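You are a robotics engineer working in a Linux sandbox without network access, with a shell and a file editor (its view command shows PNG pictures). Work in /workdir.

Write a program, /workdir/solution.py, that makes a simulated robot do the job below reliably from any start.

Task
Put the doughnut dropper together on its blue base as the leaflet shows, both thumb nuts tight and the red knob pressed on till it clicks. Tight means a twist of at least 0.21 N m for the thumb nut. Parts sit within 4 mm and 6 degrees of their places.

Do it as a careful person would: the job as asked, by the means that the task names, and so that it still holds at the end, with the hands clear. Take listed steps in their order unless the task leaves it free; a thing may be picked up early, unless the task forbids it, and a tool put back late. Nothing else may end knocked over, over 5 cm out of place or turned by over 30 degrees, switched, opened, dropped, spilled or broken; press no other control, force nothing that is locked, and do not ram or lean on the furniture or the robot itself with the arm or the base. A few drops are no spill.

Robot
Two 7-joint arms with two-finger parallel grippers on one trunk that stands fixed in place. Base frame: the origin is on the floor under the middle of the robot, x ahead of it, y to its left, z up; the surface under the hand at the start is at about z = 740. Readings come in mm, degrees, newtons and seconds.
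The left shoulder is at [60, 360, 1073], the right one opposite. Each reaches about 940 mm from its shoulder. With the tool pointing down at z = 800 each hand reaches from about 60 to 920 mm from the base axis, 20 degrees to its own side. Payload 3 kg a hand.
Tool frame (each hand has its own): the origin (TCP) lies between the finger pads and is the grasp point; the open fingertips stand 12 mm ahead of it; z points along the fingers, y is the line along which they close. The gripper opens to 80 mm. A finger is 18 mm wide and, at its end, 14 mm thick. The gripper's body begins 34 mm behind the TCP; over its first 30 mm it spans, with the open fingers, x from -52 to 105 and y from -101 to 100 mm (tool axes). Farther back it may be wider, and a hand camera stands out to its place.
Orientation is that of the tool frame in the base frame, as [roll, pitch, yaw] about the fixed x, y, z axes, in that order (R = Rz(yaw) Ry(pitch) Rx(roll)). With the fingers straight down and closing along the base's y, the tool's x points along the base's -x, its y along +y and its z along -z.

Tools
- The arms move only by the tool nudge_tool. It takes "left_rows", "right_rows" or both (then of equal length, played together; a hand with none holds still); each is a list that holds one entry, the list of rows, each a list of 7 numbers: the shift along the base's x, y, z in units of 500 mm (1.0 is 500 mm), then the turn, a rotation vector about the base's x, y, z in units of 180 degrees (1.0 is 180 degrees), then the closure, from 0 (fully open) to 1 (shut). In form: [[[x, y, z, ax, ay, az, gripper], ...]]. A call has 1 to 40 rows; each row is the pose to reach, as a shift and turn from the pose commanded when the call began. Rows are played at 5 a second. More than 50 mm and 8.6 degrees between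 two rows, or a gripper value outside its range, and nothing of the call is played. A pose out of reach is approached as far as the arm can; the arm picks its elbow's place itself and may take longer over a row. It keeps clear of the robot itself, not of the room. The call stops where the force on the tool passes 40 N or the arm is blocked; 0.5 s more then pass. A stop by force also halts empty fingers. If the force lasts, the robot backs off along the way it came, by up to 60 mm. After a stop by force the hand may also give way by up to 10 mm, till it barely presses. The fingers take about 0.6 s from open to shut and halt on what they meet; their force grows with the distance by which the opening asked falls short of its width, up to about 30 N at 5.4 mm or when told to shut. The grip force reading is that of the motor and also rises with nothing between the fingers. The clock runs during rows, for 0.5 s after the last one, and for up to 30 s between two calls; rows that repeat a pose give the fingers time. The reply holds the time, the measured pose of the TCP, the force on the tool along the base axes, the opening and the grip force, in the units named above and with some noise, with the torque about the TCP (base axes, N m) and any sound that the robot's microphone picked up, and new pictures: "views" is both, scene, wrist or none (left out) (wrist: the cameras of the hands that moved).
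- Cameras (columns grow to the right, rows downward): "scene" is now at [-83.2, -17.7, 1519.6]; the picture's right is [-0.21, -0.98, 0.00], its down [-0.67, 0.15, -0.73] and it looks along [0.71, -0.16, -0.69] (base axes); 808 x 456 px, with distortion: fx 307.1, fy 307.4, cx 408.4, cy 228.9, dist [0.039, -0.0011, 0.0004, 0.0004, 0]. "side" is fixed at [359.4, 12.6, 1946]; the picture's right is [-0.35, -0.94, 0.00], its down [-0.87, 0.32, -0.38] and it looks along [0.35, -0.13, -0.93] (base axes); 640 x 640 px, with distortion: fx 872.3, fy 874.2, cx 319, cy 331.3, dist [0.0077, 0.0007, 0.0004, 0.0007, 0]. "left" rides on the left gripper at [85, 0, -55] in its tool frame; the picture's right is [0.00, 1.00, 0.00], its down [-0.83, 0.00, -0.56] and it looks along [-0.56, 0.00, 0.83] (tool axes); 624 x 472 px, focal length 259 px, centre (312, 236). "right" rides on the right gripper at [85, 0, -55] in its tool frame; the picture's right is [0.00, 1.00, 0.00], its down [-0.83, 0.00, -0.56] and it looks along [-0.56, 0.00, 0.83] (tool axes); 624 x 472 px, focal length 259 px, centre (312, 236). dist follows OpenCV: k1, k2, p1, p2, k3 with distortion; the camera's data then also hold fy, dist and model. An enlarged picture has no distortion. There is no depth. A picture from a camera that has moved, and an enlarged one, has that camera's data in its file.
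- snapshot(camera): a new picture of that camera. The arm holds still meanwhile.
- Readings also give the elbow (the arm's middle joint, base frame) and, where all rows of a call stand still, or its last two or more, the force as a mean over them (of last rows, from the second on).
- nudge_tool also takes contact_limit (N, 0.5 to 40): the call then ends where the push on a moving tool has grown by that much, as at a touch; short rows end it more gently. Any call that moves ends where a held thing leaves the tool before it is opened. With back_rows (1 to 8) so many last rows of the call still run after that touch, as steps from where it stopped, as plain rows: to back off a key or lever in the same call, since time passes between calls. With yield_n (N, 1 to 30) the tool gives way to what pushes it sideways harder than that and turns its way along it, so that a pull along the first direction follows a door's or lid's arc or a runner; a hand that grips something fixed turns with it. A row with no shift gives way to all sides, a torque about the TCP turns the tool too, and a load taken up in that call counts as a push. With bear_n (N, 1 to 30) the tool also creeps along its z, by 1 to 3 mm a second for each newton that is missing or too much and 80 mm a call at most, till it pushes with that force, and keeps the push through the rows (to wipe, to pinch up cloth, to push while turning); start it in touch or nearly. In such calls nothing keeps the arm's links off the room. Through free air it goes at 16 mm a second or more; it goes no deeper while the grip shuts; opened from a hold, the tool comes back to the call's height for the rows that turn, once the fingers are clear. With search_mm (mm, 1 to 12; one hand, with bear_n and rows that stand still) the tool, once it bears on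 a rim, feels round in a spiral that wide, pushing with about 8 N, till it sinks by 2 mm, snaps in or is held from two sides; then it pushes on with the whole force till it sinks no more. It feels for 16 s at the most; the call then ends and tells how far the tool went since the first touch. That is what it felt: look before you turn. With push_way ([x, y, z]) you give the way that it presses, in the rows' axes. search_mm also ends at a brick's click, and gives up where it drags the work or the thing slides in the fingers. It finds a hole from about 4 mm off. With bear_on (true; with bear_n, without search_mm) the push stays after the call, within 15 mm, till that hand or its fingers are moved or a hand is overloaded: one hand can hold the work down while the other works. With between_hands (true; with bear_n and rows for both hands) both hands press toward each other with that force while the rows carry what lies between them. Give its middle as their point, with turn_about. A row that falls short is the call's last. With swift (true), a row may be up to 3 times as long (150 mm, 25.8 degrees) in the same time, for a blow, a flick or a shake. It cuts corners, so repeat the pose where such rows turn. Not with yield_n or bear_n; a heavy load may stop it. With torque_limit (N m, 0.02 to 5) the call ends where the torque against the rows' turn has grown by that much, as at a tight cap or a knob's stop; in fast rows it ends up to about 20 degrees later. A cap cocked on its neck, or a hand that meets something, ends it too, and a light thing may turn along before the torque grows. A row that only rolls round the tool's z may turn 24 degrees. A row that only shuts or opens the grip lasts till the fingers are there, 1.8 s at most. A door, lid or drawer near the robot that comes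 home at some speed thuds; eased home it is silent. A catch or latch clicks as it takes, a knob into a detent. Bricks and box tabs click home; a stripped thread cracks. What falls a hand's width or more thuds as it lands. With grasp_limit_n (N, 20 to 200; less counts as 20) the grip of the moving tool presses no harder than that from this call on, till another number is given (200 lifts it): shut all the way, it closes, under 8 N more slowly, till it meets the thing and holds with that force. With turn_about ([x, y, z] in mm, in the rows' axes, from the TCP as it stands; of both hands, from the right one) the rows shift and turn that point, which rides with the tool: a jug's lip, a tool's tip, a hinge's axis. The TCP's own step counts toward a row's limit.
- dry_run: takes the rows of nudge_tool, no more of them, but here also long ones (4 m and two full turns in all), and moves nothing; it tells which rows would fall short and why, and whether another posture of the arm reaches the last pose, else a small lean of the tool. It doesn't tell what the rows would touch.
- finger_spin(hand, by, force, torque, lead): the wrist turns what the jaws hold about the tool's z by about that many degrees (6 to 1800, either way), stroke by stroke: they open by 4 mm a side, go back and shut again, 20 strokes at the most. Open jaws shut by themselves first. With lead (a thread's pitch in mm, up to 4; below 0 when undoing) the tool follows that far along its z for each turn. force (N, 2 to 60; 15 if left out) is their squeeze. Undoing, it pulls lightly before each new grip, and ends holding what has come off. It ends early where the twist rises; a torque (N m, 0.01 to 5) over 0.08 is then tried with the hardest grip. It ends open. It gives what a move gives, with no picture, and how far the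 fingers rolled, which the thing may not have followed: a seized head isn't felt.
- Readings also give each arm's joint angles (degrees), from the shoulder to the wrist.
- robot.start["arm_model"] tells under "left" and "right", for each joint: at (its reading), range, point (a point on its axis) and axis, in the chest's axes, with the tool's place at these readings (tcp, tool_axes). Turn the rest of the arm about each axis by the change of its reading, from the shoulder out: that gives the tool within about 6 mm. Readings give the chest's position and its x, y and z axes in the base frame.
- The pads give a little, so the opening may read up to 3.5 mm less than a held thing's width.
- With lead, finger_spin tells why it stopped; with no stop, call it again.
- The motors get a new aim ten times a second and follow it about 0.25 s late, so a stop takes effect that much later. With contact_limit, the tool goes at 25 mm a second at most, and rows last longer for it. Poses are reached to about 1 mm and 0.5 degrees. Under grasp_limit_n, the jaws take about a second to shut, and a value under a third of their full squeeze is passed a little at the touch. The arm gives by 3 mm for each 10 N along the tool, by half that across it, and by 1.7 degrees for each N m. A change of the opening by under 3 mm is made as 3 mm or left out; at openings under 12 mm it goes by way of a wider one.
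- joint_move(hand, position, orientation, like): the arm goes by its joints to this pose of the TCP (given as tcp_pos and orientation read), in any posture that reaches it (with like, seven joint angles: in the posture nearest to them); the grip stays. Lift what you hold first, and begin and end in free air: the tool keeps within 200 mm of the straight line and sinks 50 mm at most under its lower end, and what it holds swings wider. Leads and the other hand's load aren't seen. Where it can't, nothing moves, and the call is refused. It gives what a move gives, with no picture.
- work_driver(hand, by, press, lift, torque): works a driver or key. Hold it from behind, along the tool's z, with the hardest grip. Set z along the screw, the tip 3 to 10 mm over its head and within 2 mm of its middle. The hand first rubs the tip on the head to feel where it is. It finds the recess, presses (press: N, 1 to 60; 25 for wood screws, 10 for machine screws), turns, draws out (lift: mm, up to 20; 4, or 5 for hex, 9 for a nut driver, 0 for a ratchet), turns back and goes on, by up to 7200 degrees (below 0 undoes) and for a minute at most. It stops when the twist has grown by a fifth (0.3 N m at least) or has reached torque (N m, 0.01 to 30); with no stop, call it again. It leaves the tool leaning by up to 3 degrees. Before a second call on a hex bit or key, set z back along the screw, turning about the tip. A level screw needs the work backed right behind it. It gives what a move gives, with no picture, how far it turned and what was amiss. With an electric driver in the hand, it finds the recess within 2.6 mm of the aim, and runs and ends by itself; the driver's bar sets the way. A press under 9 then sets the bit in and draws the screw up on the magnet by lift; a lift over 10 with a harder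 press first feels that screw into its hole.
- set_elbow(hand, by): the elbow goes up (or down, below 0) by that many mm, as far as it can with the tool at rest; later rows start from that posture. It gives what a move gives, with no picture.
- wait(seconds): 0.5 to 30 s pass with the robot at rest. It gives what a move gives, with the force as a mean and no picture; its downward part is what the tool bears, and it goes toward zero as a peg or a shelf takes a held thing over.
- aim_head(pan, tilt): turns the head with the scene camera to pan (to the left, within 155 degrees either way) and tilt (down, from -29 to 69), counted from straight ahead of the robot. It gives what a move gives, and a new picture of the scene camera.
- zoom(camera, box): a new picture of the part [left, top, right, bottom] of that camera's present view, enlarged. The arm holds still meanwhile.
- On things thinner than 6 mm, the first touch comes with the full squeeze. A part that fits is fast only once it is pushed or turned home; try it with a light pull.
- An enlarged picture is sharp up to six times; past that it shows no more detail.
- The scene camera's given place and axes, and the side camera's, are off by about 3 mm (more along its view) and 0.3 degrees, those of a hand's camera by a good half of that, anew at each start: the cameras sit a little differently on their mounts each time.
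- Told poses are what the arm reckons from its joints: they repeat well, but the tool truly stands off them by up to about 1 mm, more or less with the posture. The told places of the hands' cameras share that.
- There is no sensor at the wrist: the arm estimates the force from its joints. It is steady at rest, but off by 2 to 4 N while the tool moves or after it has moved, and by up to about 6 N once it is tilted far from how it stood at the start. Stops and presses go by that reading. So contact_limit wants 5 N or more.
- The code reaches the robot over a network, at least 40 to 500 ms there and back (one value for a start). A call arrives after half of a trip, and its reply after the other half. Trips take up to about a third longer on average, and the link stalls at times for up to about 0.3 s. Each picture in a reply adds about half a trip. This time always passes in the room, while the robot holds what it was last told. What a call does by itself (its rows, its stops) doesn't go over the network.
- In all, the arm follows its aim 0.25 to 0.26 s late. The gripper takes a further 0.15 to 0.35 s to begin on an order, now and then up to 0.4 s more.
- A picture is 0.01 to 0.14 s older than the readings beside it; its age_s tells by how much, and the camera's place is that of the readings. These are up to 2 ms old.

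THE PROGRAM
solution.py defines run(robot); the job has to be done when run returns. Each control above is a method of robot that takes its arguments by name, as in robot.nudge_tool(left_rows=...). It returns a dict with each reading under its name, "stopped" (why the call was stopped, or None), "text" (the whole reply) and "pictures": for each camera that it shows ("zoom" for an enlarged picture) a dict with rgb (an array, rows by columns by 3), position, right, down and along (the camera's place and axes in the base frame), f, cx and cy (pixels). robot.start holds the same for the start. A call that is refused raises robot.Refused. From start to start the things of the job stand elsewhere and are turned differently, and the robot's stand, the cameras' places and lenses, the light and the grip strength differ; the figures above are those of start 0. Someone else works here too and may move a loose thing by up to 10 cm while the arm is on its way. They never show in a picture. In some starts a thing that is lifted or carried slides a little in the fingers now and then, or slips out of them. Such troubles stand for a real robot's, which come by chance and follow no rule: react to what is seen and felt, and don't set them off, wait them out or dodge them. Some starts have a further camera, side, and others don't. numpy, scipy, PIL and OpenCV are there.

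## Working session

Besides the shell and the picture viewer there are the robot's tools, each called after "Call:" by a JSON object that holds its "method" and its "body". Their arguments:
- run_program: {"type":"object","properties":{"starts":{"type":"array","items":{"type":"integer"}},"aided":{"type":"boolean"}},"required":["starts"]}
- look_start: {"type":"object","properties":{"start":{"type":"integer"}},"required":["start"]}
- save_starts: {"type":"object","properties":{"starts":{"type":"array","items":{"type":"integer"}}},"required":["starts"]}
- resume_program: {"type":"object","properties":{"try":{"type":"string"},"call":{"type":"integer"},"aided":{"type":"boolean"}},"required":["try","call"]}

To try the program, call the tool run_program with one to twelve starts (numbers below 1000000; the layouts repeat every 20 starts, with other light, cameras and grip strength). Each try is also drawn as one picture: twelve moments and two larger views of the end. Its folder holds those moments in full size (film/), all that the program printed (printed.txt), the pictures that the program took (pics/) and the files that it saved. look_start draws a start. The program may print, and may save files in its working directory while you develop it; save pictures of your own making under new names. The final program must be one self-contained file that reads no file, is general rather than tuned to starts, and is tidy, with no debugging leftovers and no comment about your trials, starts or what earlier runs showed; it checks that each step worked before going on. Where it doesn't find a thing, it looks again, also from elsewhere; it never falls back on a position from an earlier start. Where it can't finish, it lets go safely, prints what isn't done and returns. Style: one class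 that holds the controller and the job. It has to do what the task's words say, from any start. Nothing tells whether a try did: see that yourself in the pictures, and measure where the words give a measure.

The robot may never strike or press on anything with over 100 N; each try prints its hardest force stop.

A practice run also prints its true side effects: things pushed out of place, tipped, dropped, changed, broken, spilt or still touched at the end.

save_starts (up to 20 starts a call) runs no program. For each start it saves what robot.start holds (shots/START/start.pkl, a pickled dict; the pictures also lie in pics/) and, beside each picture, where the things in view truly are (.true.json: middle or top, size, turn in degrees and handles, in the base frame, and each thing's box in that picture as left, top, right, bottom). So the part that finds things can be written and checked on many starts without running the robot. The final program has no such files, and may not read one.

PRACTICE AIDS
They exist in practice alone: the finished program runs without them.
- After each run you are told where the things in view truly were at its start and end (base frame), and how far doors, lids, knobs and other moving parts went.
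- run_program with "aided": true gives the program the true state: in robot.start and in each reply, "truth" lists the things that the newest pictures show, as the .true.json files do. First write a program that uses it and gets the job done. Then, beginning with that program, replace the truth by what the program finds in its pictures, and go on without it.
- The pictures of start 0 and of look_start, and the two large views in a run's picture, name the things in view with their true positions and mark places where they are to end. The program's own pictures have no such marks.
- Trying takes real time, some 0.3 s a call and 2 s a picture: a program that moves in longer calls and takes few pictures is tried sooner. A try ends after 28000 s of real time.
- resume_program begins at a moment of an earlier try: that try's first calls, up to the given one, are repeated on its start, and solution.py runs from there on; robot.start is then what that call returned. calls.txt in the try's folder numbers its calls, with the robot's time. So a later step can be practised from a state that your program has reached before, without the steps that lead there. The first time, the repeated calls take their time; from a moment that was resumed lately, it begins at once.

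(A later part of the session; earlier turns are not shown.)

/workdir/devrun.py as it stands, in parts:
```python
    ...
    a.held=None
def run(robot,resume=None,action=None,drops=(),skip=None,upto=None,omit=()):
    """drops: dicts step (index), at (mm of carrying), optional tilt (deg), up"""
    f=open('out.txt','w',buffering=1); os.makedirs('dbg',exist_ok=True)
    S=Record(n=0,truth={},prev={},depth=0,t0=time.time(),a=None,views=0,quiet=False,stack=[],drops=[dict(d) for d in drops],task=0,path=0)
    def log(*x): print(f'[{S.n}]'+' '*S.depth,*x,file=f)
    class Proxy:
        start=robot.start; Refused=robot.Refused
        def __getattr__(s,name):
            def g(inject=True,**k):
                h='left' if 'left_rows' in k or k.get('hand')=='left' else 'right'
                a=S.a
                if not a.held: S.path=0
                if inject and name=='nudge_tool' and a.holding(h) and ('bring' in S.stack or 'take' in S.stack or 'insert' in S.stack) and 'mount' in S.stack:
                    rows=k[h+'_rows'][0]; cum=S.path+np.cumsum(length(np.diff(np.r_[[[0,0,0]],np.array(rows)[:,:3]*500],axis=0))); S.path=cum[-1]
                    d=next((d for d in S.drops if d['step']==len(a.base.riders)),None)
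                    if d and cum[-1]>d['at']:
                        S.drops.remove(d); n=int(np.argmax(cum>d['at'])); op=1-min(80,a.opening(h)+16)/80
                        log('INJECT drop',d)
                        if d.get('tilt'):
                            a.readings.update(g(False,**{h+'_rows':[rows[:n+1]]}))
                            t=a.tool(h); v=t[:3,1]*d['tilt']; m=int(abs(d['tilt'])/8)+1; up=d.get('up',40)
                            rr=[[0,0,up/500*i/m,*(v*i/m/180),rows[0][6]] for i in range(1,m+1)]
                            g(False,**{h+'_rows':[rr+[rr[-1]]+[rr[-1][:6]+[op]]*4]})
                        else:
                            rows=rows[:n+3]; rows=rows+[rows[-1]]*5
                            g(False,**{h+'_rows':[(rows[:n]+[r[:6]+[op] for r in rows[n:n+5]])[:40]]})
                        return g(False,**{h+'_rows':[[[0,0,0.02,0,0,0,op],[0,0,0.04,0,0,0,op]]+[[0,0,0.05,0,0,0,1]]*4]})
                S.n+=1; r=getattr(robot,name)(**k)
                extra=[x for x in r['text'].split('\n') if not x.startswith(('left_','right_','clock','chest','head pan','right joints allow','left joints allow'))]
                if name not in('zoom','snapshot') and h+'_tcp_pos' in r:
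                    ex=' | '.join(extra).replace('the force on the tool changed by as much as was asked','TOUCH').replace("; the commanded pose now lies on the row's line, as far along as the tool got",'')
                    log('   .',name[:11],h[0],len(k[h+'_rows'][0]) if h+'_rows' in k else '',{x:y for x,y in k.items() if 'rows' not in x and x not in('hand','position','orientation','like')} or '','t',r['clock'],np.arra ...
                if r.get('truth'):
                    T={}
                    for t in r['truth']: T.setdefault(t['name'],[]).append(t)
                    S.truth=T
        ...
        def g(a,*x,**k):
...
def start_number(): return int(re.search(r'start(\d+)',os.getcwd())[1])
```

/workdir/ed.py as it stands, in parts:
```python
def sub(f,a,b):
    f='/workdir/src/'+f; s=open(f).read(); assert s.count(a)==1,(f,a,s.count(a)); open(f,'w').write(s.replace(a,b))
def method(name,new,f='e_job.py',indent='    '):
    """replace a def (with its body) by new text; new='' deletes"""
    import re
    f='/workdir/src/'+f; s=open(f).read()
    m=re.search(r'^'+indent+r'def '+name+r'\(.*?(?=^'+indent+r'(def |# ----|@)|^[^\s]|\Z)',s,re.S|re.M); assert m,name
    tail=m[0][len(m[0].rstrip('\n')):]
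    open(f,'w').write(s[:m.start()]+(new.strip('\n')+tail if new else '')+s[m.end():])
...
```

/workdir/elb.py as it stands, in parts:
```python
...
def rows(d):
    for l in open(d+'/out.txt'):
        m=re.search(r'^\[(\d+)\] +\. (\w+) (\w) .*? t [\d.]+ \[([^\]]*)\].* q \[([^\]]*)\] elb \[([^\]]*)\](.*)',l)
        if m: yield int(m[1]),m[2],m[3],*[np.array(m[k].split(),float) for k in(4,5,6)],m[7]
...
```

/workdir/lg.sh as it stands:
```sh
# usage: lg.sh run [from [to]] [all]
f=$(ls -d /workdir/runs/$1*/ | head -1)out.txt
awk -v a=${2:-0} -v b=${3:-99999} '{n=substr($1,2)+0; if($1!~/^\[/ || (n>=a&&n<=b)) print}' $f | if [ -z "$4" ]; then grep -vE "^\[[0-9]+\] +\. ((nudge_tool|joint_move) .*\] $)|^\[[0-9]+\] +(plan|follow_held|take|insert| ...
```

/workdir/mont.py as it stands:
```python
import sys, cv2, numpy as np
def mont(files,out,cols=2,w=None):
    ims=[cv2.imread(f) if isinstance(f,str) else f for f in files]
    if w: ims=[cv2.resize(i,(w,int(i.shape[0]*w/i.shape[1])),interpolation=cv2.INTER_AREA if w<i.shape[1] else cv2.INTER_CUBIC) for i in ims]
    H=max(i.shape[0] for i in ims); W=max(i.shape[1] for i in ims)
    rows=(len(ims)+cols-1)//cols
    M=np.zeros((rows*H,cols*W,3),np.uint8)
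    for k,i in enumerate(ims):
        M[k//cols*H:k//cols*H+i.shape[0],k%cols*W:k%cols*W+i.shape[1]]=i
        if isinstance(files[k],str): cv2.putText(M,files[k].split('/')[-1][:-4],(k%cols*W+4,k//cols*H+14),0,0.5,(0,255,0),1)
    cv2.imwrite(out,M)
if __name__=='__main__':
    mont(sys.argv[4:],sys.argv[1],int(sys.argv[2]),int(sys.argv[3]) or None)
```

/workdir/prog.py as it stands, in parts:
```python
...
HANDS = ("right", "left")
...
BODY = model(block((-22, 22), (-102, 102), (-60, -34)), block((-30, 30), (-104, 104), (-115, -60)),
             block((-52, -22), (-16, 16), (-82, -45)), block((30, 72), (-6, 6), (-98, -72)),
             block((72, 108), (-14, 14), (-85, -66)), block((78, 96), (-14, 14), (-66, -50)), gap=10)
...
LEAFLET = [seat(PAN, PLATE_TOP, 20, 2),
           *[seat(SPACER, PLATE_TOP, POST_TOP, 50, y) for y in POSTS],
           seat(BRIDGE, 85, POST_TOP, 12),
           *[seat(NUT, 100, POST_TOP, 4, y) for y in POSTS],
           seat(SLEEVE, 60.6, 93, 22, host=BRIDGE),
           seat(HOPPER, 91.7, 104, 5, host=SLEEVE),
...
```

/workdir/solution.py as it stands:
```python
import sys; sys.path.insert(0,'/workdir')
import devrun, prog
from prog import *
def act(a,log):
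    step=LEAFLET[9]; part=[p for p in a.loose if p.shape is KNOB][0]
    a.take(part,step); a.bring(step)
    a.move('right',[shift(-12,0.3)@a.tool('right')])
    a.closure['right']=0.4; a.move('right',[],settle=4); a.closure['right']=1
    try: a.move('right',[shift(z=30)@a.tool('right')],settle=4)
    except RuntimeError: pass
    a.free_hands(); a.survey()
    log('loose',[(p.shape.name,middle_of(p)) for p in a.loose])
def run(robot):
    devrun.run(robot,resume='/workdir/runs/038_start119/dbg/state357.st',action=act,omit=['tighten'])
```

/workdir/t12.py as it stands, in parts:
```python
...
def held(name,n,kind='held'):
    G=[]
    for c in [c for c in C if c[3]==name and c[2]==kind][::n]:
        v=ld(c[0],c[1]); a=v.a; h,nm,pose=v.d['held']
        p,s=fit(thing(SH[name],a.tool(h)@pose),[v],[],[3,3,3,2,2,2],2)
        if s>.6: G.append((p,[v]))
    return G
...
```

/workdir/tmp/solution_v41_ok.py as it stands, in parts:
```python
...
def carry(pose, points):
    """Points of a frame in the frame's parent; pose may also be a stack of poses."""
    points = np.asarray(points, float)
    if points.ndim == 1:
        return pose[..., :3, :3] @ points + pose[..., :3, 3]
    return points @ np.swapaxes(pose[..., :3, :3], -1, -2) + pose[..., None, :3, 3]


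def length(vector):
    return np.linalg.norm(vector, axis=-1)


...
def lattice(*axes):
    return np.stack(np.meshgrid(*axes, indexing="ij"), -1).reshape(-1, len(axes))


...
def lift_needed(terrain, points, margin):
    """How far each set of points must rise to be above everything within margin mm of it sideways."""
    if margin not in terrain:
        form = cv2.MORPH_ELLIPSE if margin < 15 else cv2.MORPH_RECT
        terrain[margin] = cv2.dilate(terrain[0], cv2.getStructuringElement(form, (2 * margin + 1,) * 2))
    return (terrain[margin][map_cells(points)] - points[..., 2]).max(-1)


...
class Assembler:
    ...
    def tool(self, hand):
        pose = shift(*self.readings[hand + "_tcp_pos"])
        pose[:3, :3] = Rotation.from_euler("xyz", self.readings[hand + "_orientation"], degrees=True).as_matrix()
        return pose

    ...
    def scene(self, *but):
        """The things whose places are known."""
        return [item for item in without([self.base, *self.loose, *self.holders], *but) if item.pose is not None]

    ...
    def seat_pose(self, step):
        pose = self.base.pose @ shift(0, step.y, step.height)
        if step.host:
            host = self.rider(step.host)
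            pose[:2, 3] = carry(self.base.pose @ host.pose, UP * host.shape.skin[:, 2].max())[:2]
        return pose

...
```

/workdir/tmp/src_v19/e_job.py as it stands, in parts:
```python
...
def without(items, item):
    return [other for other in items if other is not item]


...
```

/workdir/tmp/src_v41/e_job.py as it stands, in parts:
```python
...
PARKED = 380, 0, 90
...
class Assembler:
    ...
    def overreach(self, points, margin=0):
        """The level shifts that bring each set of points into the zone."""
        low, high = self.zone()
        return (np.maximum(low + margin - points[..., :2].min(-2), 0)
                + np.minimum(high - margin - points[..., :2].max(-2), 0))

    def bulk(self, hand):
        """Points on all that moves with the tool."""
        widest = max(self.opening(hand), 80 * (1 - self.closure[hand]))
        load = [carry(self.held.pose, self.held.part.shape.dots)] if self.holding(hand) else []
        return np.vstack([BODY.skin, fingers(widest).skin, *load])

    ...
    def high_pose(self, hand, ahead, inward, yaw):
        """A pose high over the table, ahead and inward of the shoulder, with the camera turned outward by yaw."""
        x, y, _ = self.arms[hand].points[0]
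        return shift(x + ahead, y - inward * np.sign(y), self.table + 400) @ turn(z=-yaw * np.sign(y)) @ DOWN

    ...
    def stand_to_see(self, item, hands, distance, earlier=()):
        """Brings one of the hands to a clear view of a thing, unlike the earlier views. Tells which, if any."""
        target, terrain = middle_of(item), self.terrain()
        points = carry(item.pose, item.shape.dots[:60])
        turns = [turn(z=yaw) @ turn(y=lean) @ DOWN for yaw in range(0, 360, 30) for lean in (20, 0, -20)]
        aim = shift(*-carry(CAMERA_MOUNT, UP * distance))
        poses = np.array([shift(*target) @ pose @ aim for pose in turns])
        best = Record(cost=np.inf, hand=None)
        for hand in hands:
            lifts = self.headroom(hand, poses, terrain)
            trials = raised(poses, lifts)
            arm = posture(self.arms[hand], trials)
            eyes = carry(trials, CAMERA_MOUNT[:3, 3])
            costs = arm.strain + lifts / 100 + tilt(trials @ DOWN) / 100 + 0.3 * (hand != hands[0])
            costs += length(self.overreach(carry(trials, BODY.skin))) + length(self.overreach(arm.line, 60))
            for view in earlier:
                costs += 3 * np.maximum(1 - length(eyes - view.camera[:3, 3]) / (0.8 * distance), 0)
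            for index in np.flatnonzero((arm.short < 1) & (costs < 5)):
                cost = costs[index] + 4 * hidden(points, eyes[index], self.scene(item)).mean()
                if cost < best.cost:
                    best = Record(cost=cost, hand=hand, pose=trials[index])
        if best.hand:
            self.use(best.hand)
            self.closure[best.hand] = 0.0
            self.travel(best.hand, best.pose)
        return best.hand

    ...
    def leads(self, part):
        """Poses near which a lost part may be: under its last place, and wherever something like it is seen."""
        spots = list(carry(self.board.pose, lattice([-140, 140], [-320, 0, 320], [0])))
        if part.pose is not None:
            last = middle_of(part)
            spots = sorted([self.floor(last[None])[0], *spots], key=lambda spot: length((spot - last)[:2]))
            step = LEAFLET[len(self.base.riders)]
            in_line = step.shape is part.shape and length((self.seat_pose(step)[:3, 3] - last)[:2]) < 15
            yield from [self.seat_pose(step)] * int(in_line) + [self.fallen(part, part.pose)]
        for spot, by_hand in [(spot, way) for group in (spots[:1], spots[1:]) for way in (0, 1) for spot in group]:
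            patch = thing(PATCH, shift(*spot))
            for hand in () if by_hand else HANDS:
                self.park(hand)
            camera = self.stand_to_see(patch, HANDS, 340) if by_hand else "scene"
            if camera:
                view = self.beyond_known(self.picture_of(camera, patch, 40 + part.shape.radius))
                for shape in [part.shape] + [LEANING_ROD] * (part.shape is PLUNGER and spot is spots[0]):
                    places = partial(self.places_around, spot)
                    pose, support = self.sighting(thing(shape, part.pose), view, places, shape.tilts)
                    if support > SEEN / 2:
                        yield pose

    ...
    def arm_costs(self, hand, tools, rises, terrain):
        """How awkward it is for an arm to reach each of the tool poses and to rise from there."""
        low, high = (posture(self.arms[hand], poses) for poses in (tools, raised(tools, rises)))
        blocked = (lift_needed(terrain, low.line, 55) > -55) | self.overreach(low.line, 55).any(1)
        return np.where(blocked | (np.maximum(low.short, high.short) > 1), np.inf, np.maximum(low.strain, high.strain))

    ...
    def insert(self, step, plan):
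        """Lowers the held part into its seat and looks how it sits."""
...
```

```bash
cd /workdir; ls runs/043_start119/film | head -20; python -c "
from mont import mont
import cv2,glob
fs=sorted(glob.glob('shots/*/pics/*scene.png'))[:0] or sorted(glob.glob('shots/*/*scene*.png'))
print(len(fs),fs[:3])
"; ls shots/0 shots/0/pics 2>/dev/null | head
```

```text
00_831s.png
01_831s.png
02_876s.png
03_876s.png
04_876s.png
05_936s.png
06_936s.png
07_986s.png
08_986s.png
09_986s.png
10_1018s.png
11_1018s.png
0 []
shots/0:
pics
start.pkl

shots/0/pics:
000_left.json
000_left.png
000_left.true.json
000_right.json
000_right.png
```

View /workdir/runs/043_start119/film.png

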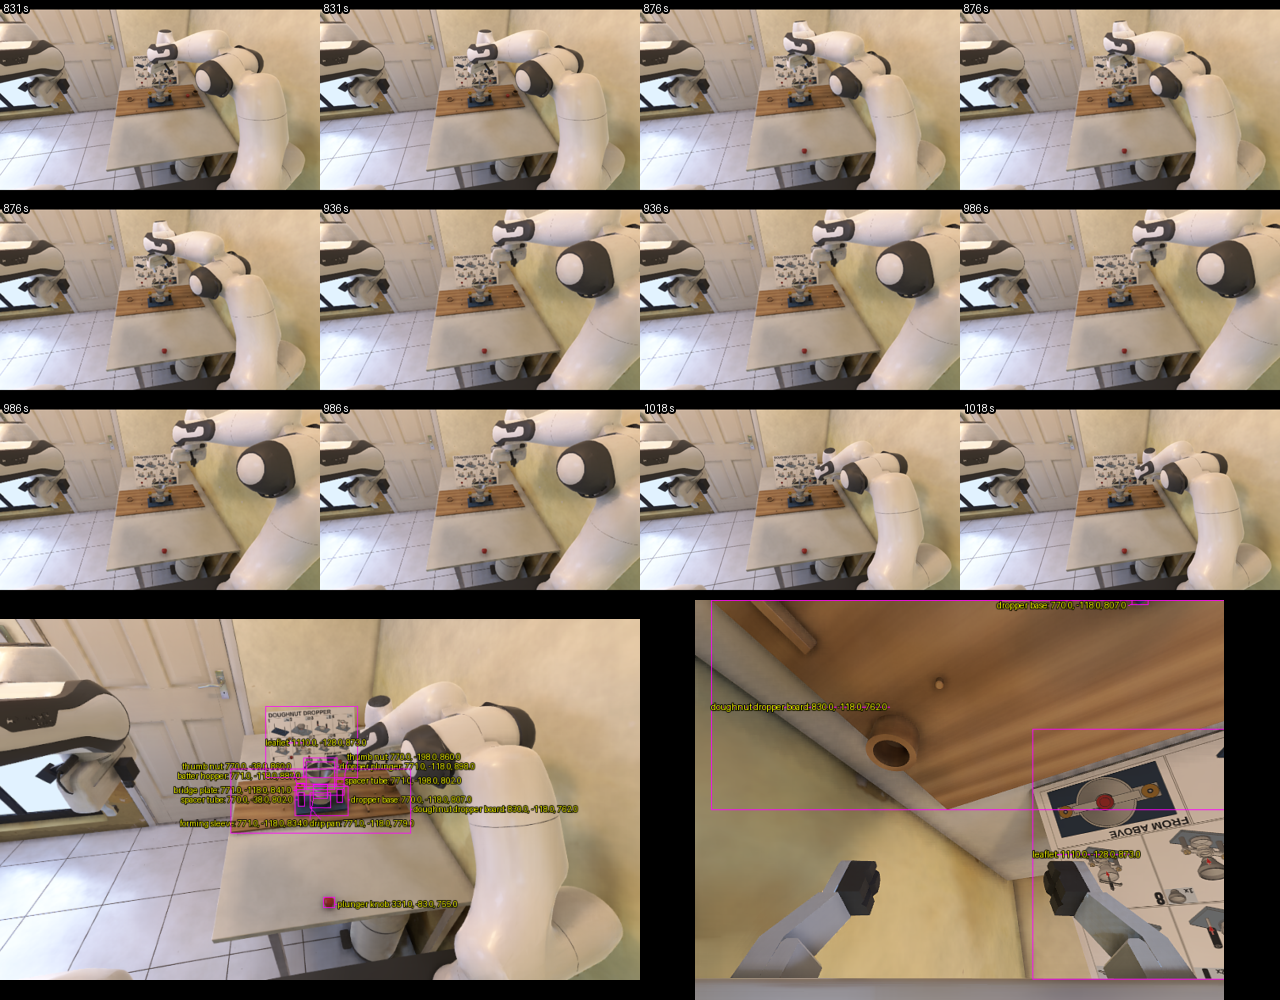

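```bash
cd /workdir; python - <<'E'
import sys; sys.path.insert(0,'/workdir')
from ed import *
sub('e_job.py',"lattice([-140, 140], [-320, 0, 320], [0])","lattice([-420, -140, 140], [-320, 0, 320], [0])")
E
bash build.sh; sed -i "s/    log('loose'.*/    a.run()/" solution.py
```

```text
(no output)
```

Call:
{"method": "resume_program", "body": {"try": "runs/038_start119", "call": 357, "aided": true}}

```text
start 119: the program ran to its end; ended at 1067 s after 94 calls; force stops 0; side effects: drop knob on the floor; picture: runs/044_start119/film.png
truly, at the start (base frame, mm): dropper base middle [770.0, -118.0, 807.0], turned -90.0 degrees; drip pan middle [720.0, 172.0, 764.0], turned -90.0 degrees; bridge plate middle [712.0, -373.0, 770.0], turned -90.0 degrees; forming sleeve middle [805.0, -288.0, 774.0], turned -90.0 degrees; batter hopper middle [845.0, 137.0, 795.0], turned -90.0 degrees; dropper plunger middle [830.0, -443.0, 839.0], turned 0.0 degrees; spacer tube middle [760.0, 37.0, 787.0], turned -90.0 degrees; spacer tube middle [820.0, 37.0, 787.0], turned -90.0 degrees; plunger knob middle [805.0, -368.0, 766.0], turned 180.0 degrees; thumb nut middle [695.0, 82.0, 760.0], turned -180.0 degrees; thumb nut middle [695.0, 22.0, 760.0], turned -180.0 degrees
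truly, at the end (base frame, mm): dropper base middle [770.0, -118.0, 807.0], turned -90.0 degrees; drip pan middle [771.0, -118.0, 779.0], turned -133.0 degrees; bridge plate middle [771.0, -118.0, 841.0], turned -90.0 degrees; forming sleeve middle [771.0, -118.0, 834.0], turned -45.0 degrees; batter hopper middle [771.0, -118.0, 887.0], turned 71.0 degrees; dropper plunger middle [771.0, -118.0, 898.0], turned 90.0 degrees; spacer tube middle [771.0, -198.0, 802.0], turned -121.0 degrees; spacer tube middle [770.0, -38.0, 802.0], turned -151.0 degrees; plunger knob middle [45.0, -506.0, 16.0], turned 16.0 degrees; thumb nut middle [770.0, -38.0, 860.0], turned 167.0 degrees; thumb nut middle [770.0, -198.0, 860.0], turned 120.0 degrees
CRASH
```

```bash
cd /workdir; tail -32 runs/044_start119/out.txt | cut -c1-190
```

```text
[451] CRASH Traceback (most recent call last):
  File "/workdir/devrun.py", line 133, in run
    if action: action(a,log)
               ~~~~~~^^^^^^^
  File "solution.py", line 11, in act
    a.free_hands(); a.survey()
                    ~~~~~~~~^^
  File "/workdir/devrun.py", line 114, in g
    try: r=o(a,*x,**k)
           ~^^^^^^^^^^
  File "/workdir/prog.py", line 1251, in survey
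    self.find_lost()
    ~~~~~~~~~~~~~~^^
  File "/workdir/prog.py", line 1255, in find_lost
    if not any(self.inspect(part, lead) for lead in self.leads(part)):
           ~~~^^^^^^^^^^^^^^^^^^^^^^^^^^^^^^^^^^^^^^^^^^^^^^^^^^^^^^^
  File "/workdir/prog.py", line 1255, in <genexpr>
    if not any(self.inspect(part, lead) for lead in self.leads(part)):
                                                    ~~~~~~~~~~^^^^^^
  File "/workdir/prog.py", line 1209, in leads
    camera = self.stand_to_see(patch, HANDS, 340) if by_hand else "scene"
             ~~~~~~~~~~~~~~~~~^^^^^^^^^^^^^^^^^^^
  File "/workdir/prog.py", line 1035, in stand_to_see
    self.travel(best.hand, best.pose)
    ~~~~~~~~~~~^^^^^^^^^^^^^^^^^^^^^^
  File "/workdir/prog.py", line 965, in travel
    self.move(hand, [*corners, *path[1:], *[path[-1], goal] * bool(length((path[-1] - goal)[:3, 3]) > 0.1)])
    ~~~~~~~~~^^^^^^^^^^^^^^^^^^^^^^^^^^^^^^^^^^^^^^^^^^^^^^^^^^^^^^^^^^^^^^^^^^^^^^^^^^^^^^^^^^^^^^^^^^^^^^^
  File "/workdir/prog.py", line 843, in move
    raise RuntimeError("the arm fell short")
RuntimeError: the arm fell short
```

```bash
cd /workdir; bash lg.sh 044_start119 375 451 all | grep -vE "fit knob \[[0-9]+, " | cut -c1-210 | tail -42 | head -24
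```

```text
[443] . nudge_tool r 4 t 1048.7 [413.2 97.2 981.2] o 80.1 F [0.8, -1.4, 1.9] q [37 11 16 118 -4 51 -35] 
[444] fit knob [444] sup 0.0 [758.6 -118.4 1064.7] tilt 0.3 d [0. 0. 0.] err [713.6 387.6 1048.7] ttilt 90
[445] . nudge_tool r 10 t 1052.2 [538.5 -97.3 1093.2] o 80.1 F [0.6, 0.7, 1.1] q [24 -1 5 117 0 64 -14] 
[446] . nudge_tool r 10 t 1054.8 [650.6 -270.9 1139.8] o 80.1 F [0.8, -0.6, 0.2] q [13 6 -5 100 1 73 8] 
[447] . joint_move r t 1057.9 [440. -360.6 1139.7] o 80.1 F [2.3, -1.0, 1.5] q [1 -32 -1 140 -1 72 -89] 
[448] . joint_move l t 1061.0 [649.8 270.1 1139.7] o 80.1 F [-2.1, -0.1, 0.6] q [15 6 -7 100 1 73 8] 
[449] . nudge_tool l 10 t 1063.8 [532.9 24.3 1095.3] o 80.1 F [-2.2, -0.6, 1.4] q [28 5 7 109 -1 66 13] 
[450] . nudge_tool l 10 t 1066.3 [416. -222. 1032.] o 80.1 F [-0.1, -1.4, 0.2] q [44 27 18 88 -9 66 16] 
[451] . nudge_tool l 8 t 1067.1 [410.7 -232.3 1029.6] o 80.1 F [-0.8, 0.8, 0.5] q [45 28 18 87 -10 67 16] left hand out of reach, approached as far as the arm can: row 1 (row 1: the arm would meet the
[451] TROUBLE the arm fell short
[451] CRASH Traceback (most recent call last):
 File "/workdir/devrun.py", line 133, in run
 if action: action(a,log)
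 ~~~~~~^^^^^^^
 File "solution.py", line 11, in act
 a.free_hands(); a.survey()
 ~~~~~~~~^^
 File "/workdir/devrun.py", line 114, in g
 try: r=o(a,*x,**k)
 ~^^^^^^^^^^
 File "/workdir/prog.py", line 1251, in survey
 self.find_lost()
 ~~~~~~~~~~~~~~^^
 File "/workdir/prog.py", line 1255, in find_lost
```

```bash
cd /workdir; grep -h "out of reach" runs/044_start119/out.txt | cut -c150-500; grep -h "would meet" runs/0[234]*/out.txt | sed -E 's/\{[^}]*\}//' | cut -c1-260 | head; grep -hE "^\[44[5-9]\]|^\[45[01]\]" runs/044_start119/out.txt | grep -oE "^\[[0-9]+\]|elb \[[^]]*\]" | paste - - | head -7;  grep -c "fell short" runs/0[234]*/out.txt | grep -v ":0"
```

```text
out of reach, approached as far as the arm can: row 1 (row 1: the arm would meet the other arm; short by 16.0 mm and 1.0 degrees)
[451]     . nudge_tool l 8  t 1067.1 [ 410.7 -232.3 1029.6] o 80.1 F [-0.8, 0.8, 0.5] q [ 45  28  18  87 -10  67  16] elb [ 196  189 1315] left hand out of reach, approached as far as the arm can: row 1 (row 1: the arm would meet the other arm; short by 16.0 m
[445]	elb [ 126 -323 1391]
[446]	elb [ 176 -340 1378]
[447]	elb [ -40 -364 1384]
[448]	elb [ 175  339 1378]
[449]	elb [ 149  300 1381]
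[450]	elb [ 195  194 1320]
[451]	elb [ 196  189 1315]
runs/029_start109/out.txt:2
runs/029_start117/out.txt:8
runs/044_start119/out.txt:3
```

```bash
cd /workdir; python - <<'E'
import sys; sys.path.insert(0,'/workdir')
from ed import *
J='e_job.py'
sub(J,'''    def bulk(self, hand):''','''    def trespasses(self, hand, lines):
        """Whether the arm, laid along each of the lines, leaves the zone or comes near the other, parked hand."""
        parked = self.high_pose(*without(HANDS, hand), *PARKED)[:2, 3]
        return self.overreach(lines, 55).any(1) | (length(lines[..., :2] - parked).min(1) < 230)

    def bulk(self, hand):''')
sub(J,"costs += length(self.overreach(carry(trials, BODY.skin))) + length(self.overreach(arm.line, 60))","costs += length(self.overreach(carry(trials, BODY.skin))) + 5 * self.trespasses(hand, arm.line)")
sub(J,"blocked = (lift_needed(terrain, low.line, 55) > -55) | self.overreach(low.line, 55).any(1)","blocked = (lift_needed(terrain, low.line, 55) > -55) | self.trespasses(hand, low.line)")
E
bash build.sh; sed -i 's/shift(-12,0.3)/shift(-27,3)/; s/    a.run()//' solution.py
```

```text
(no output)
```

Call:
{"method": "resume_program", "body": {"try": "runs/038_start119", "call": 357, "aided": true}}

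```text
start 119: the program ran to its end; ended at 886 s after 28 calls; force stops 0; side effects: none; picture: runs/045_start119/film.png
truly, at the start (base frame, mm): dropper base middle [770.0, -118.0, 807.0], turned -90.0 degrees; drip pan middle [720.0, 172.0, 764.0], turned -90.0 degrees; bridge plate middle [712.0, -373.0, 770.0], turned -90.0 degrees; forming sleeve middle [805.0, -288.0, 774.0], turned -90.0 degrees; batter hopper middle [845.0, 137.0, 795.0], turned -90.0 degrees; dropper plunger middle [830.0, -443.0, 839.0], turned 0.0 degrees; spacer tube middle [760.0, 37.0, 787.0], turned -90.0 degrees; spacer tube middle [820.0, 37.0, 787.0], turned -90.0 degrees; plunger knob middle [805.0, -368.0, 766.0], turned 180.0 degrees; thumb nut middle [695.0, 82.0, 760.0], turned -180.0 degrees; thumb nut middle [695.0, 22.0, 760.0], turned -180.0 degrees
truly, at the end (base frame, mm): dropper base middle [770.0, -118.0, 807.0], turned -90.0 degrees; drip pan middle [771.0, -118.0, 779.0], turned -133.0 degrees; bridge plate middle [771.0, -118.0, 841.0], turned -90.0 degrees; forming sleeve middle [771.0, -118.0, 834.0], turned -45.0 degrees; batter hopper middle [771.0, -118.0, 887.0], turned 71.0 degrees; dropper plunger middle [772.0, -118.0, 898.0], turned 90.0 degrees; spacer tube middle [771.0, -198.0, 802.0], turned -121.0 degrees; spacer tube middle [770.0, -38.0, 802.0], turned -151.0 degrees; plunger knob middle [753.0, -118.0, 883.0], turned -151.0 degrees; thumb nut middle [770.0, -38.0, 860.0], turned 167.0 degrees; thumb nut middle [770.0, -198.0, 860.0], turned 120.0 degrees; doughnut dropper board middle [830.0, -118.0, 762.0], turned -90.0 degrees; leaflet middle [1110.0, -128.0, 873.0], turned -90.0 degrees
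```

```bash
cd /workdir; bash lg.sh 045_start119 372 400 | cut -c1-150 | tail -22; python -c "
from mont import mont
import cv2,glob
fs=sorted(glob.glob('runs/045_start119/dbg/*.jpg'))
mont([cv2.imread(f) for f in fs[-3:]],'tmp/a.png',3,520)
"
```

```text
[374] survey (real 34s)
[375] fit base [375] sup 0.88 [771.7 -118.4 808.9] tilt 0.0 d [1.8 -0.1 0.3] err [1.7 -0.4 1.9] ttilt 0
[375] inspect knob (real 36s)
[385] fit knob [379, 385] sup 0.69 [752.8 -117.6 881.6] tilt 6.9 d [-0.5 0.4 0.5] err [-0.2 0.4 -1.4] ttilt 7
[385] fit knob [379, 385] sup 0.69 [752.9 -117.5 881.6] tilt 7.2 d [-0.4 0.4 -1.5] err [-0.1 0.5 -1.4] ttilt 7
[385] fit knob [379, 385] sup 0.5 [753.4 -117.6 884.5] tilt 31.9 d [0.1 0.4 -0.6] err [0.4 0.4 1.5] ttilt 7
[385] fit knob [379, 385] sup 0.56 [753.3 -118. 882.2] tilt 9.1 d [-0. -0.1 -1. ] err [0.3 0. -0.8] ttilt 7
[385] fit knob [379, 385] sup 0.53 [752.3 -118.1 884.9] tilt 13.7 d [1. -0.2 -0.3] err [-0.7 -0.1 1.9] ttilt 7
[385] fit knob [379, 385] sup 0.69 [752.8 -117.5 881.6] tilt 7.1 d [1.5 0.4 -1.5] err [-0.2 0.5 -1.4] ttilt 7
[385] fit knob [379, 385] sup 0.62 [752.6 -118.3 887.6] tilt 172.8 d [-0.7 -0.4 0.5] err [-0.4 -0.3 4.6] ttilt 7
[385] fit knob [379, 385] sup 0.54 [752.6 -118. 888. ] tilt 177.1 d [-0.7 -0.1 0.8] err [-0.4 0. 5. ] ttilt 7
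[385] fit knob [379, 385] sup 0.57 [752.6 -118.1 887.8] tilt 176.0 d [-0.7 -0.2 0.6] err [-0.4 -0.1 4.8] ttilt 7
[385] fit knob [379, 385] sup 0.69 [752.8 -117.5 881.6] tilt 7.1 d [-0. 0. -0.] err [-0.2 0.5 -1.4] ttilt 7
[385] fit knob [379] sup 0.68 [752.8 -117.5 881.6] tilt 7.1 d [-0. 0. 0.] err [-0.2 0.5 -1.4] ttilt 7
[385] fit knob [385] sup 0.7 [752.9 -117.6 881.5] tilt 7.1 d [0. -0. -0.1] err [-0.1 0.4 -1.5] ttilt 7
[385] -> inspect True
[385] END real 69
```

View /workdir/tmp/a.png

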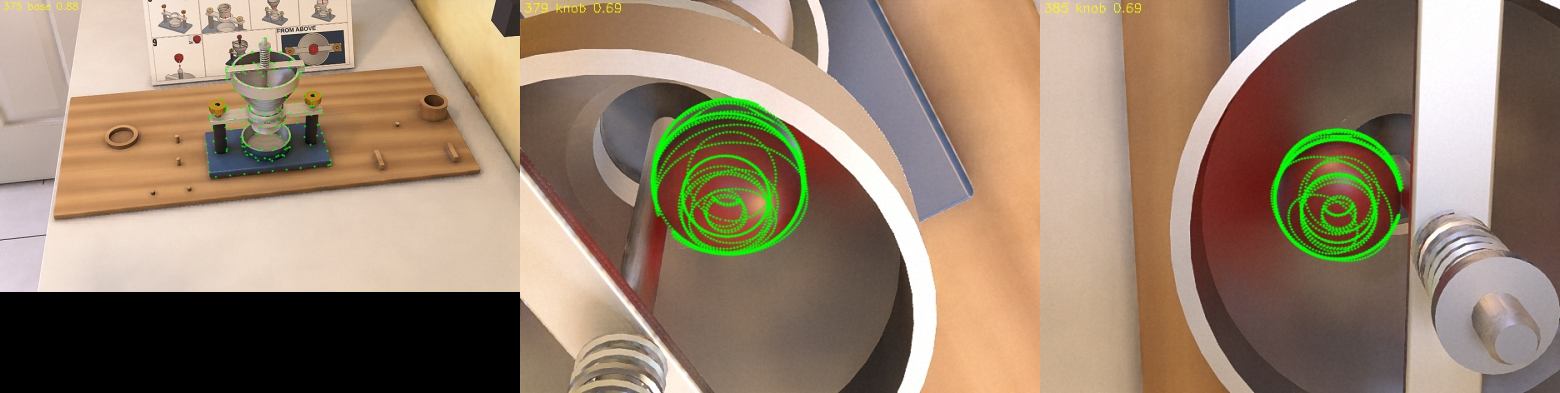

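```bash
cd /workdir; python - <<'E'
s=open('devrun.py').read()
s=s.replace("""                    if d and cum[-1]>d['at']:
""","""                    if d and 'near' in d:
                        here=(a.tool(h)@a.held.pose)[:3,3]; gaps=length((here+np.array(rows)[:,:3]*500-a.seat_pose(LEAFLET[d['step']])[:3,3])[:,:2])
                        d['at']=cum[np.argmax(gaps<d['near'])]-0.01 if (gaps<d['near']).any() and 'bring' in S.stack else 1e9
                    if d and cum[-1]>d['at']:
""")
s=s.replace("""                        if d.get('tilt'):
""","""                        if 'near' in d:
                            prev=np.array(rows[n-1]) if n else np.r_[np.zeros(6),rows[0][6]]; g0=gaps[n-1] if n else length((here-a.seat_pose(LEAFLET[d['step']])[:3,3])[:2])
                            last=(prev+(np.array(rows[n])-prev)*np.clip((g0-d['near'])/max(g0-gaps[n],1e-3),0,1)).tolist()
                            g(False,**{h+'_rows':[(rows[:n]+[last]+[last[:6]+[op]]*5)[:40]]})
                        elif d.get('tilt'):
""")
s=s.replace("                S.n+=1; r=getattr(robot,name)(**k)","                if time.time()-S.t0>cap: raise TimeoutError('cap')\n                S.n+=1; r=getattr(robot,name)(**k)")
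s=s.replace("upto=None,omit=()):","upto=None,omit=(),cap=1e9):")
open('devrun.py','w').write(s)
E
cat > late_solution.py <<'E'
import sys; sys.path.insert(0,'/workdir')
import numpy as np, devrun
SETS=[(0,1,3),(2,4,6),(1,5,7),(3,4,5),(0,2,6),(1,2,3),(4,5,6),(6,7,8),(2,3,7),(1,4,8),(3,6,7),(0,5,8)]
def run(robot):
    n=devrun.start_number(); rng=np.random.default_rng(n)
    steps=SETS[n%12]
    drops=[dict(step=int(k),near=int(rng.uniform(6,65))) for k in steps]
    devrun.run(robot,drops=drops,omit=['tighten'],upto=[2,3,4,5,6,8,10,11,12,13][steps[-1]],cap=2900)
E
cp late_solution.py solution.py
```

```text
(no output)
```

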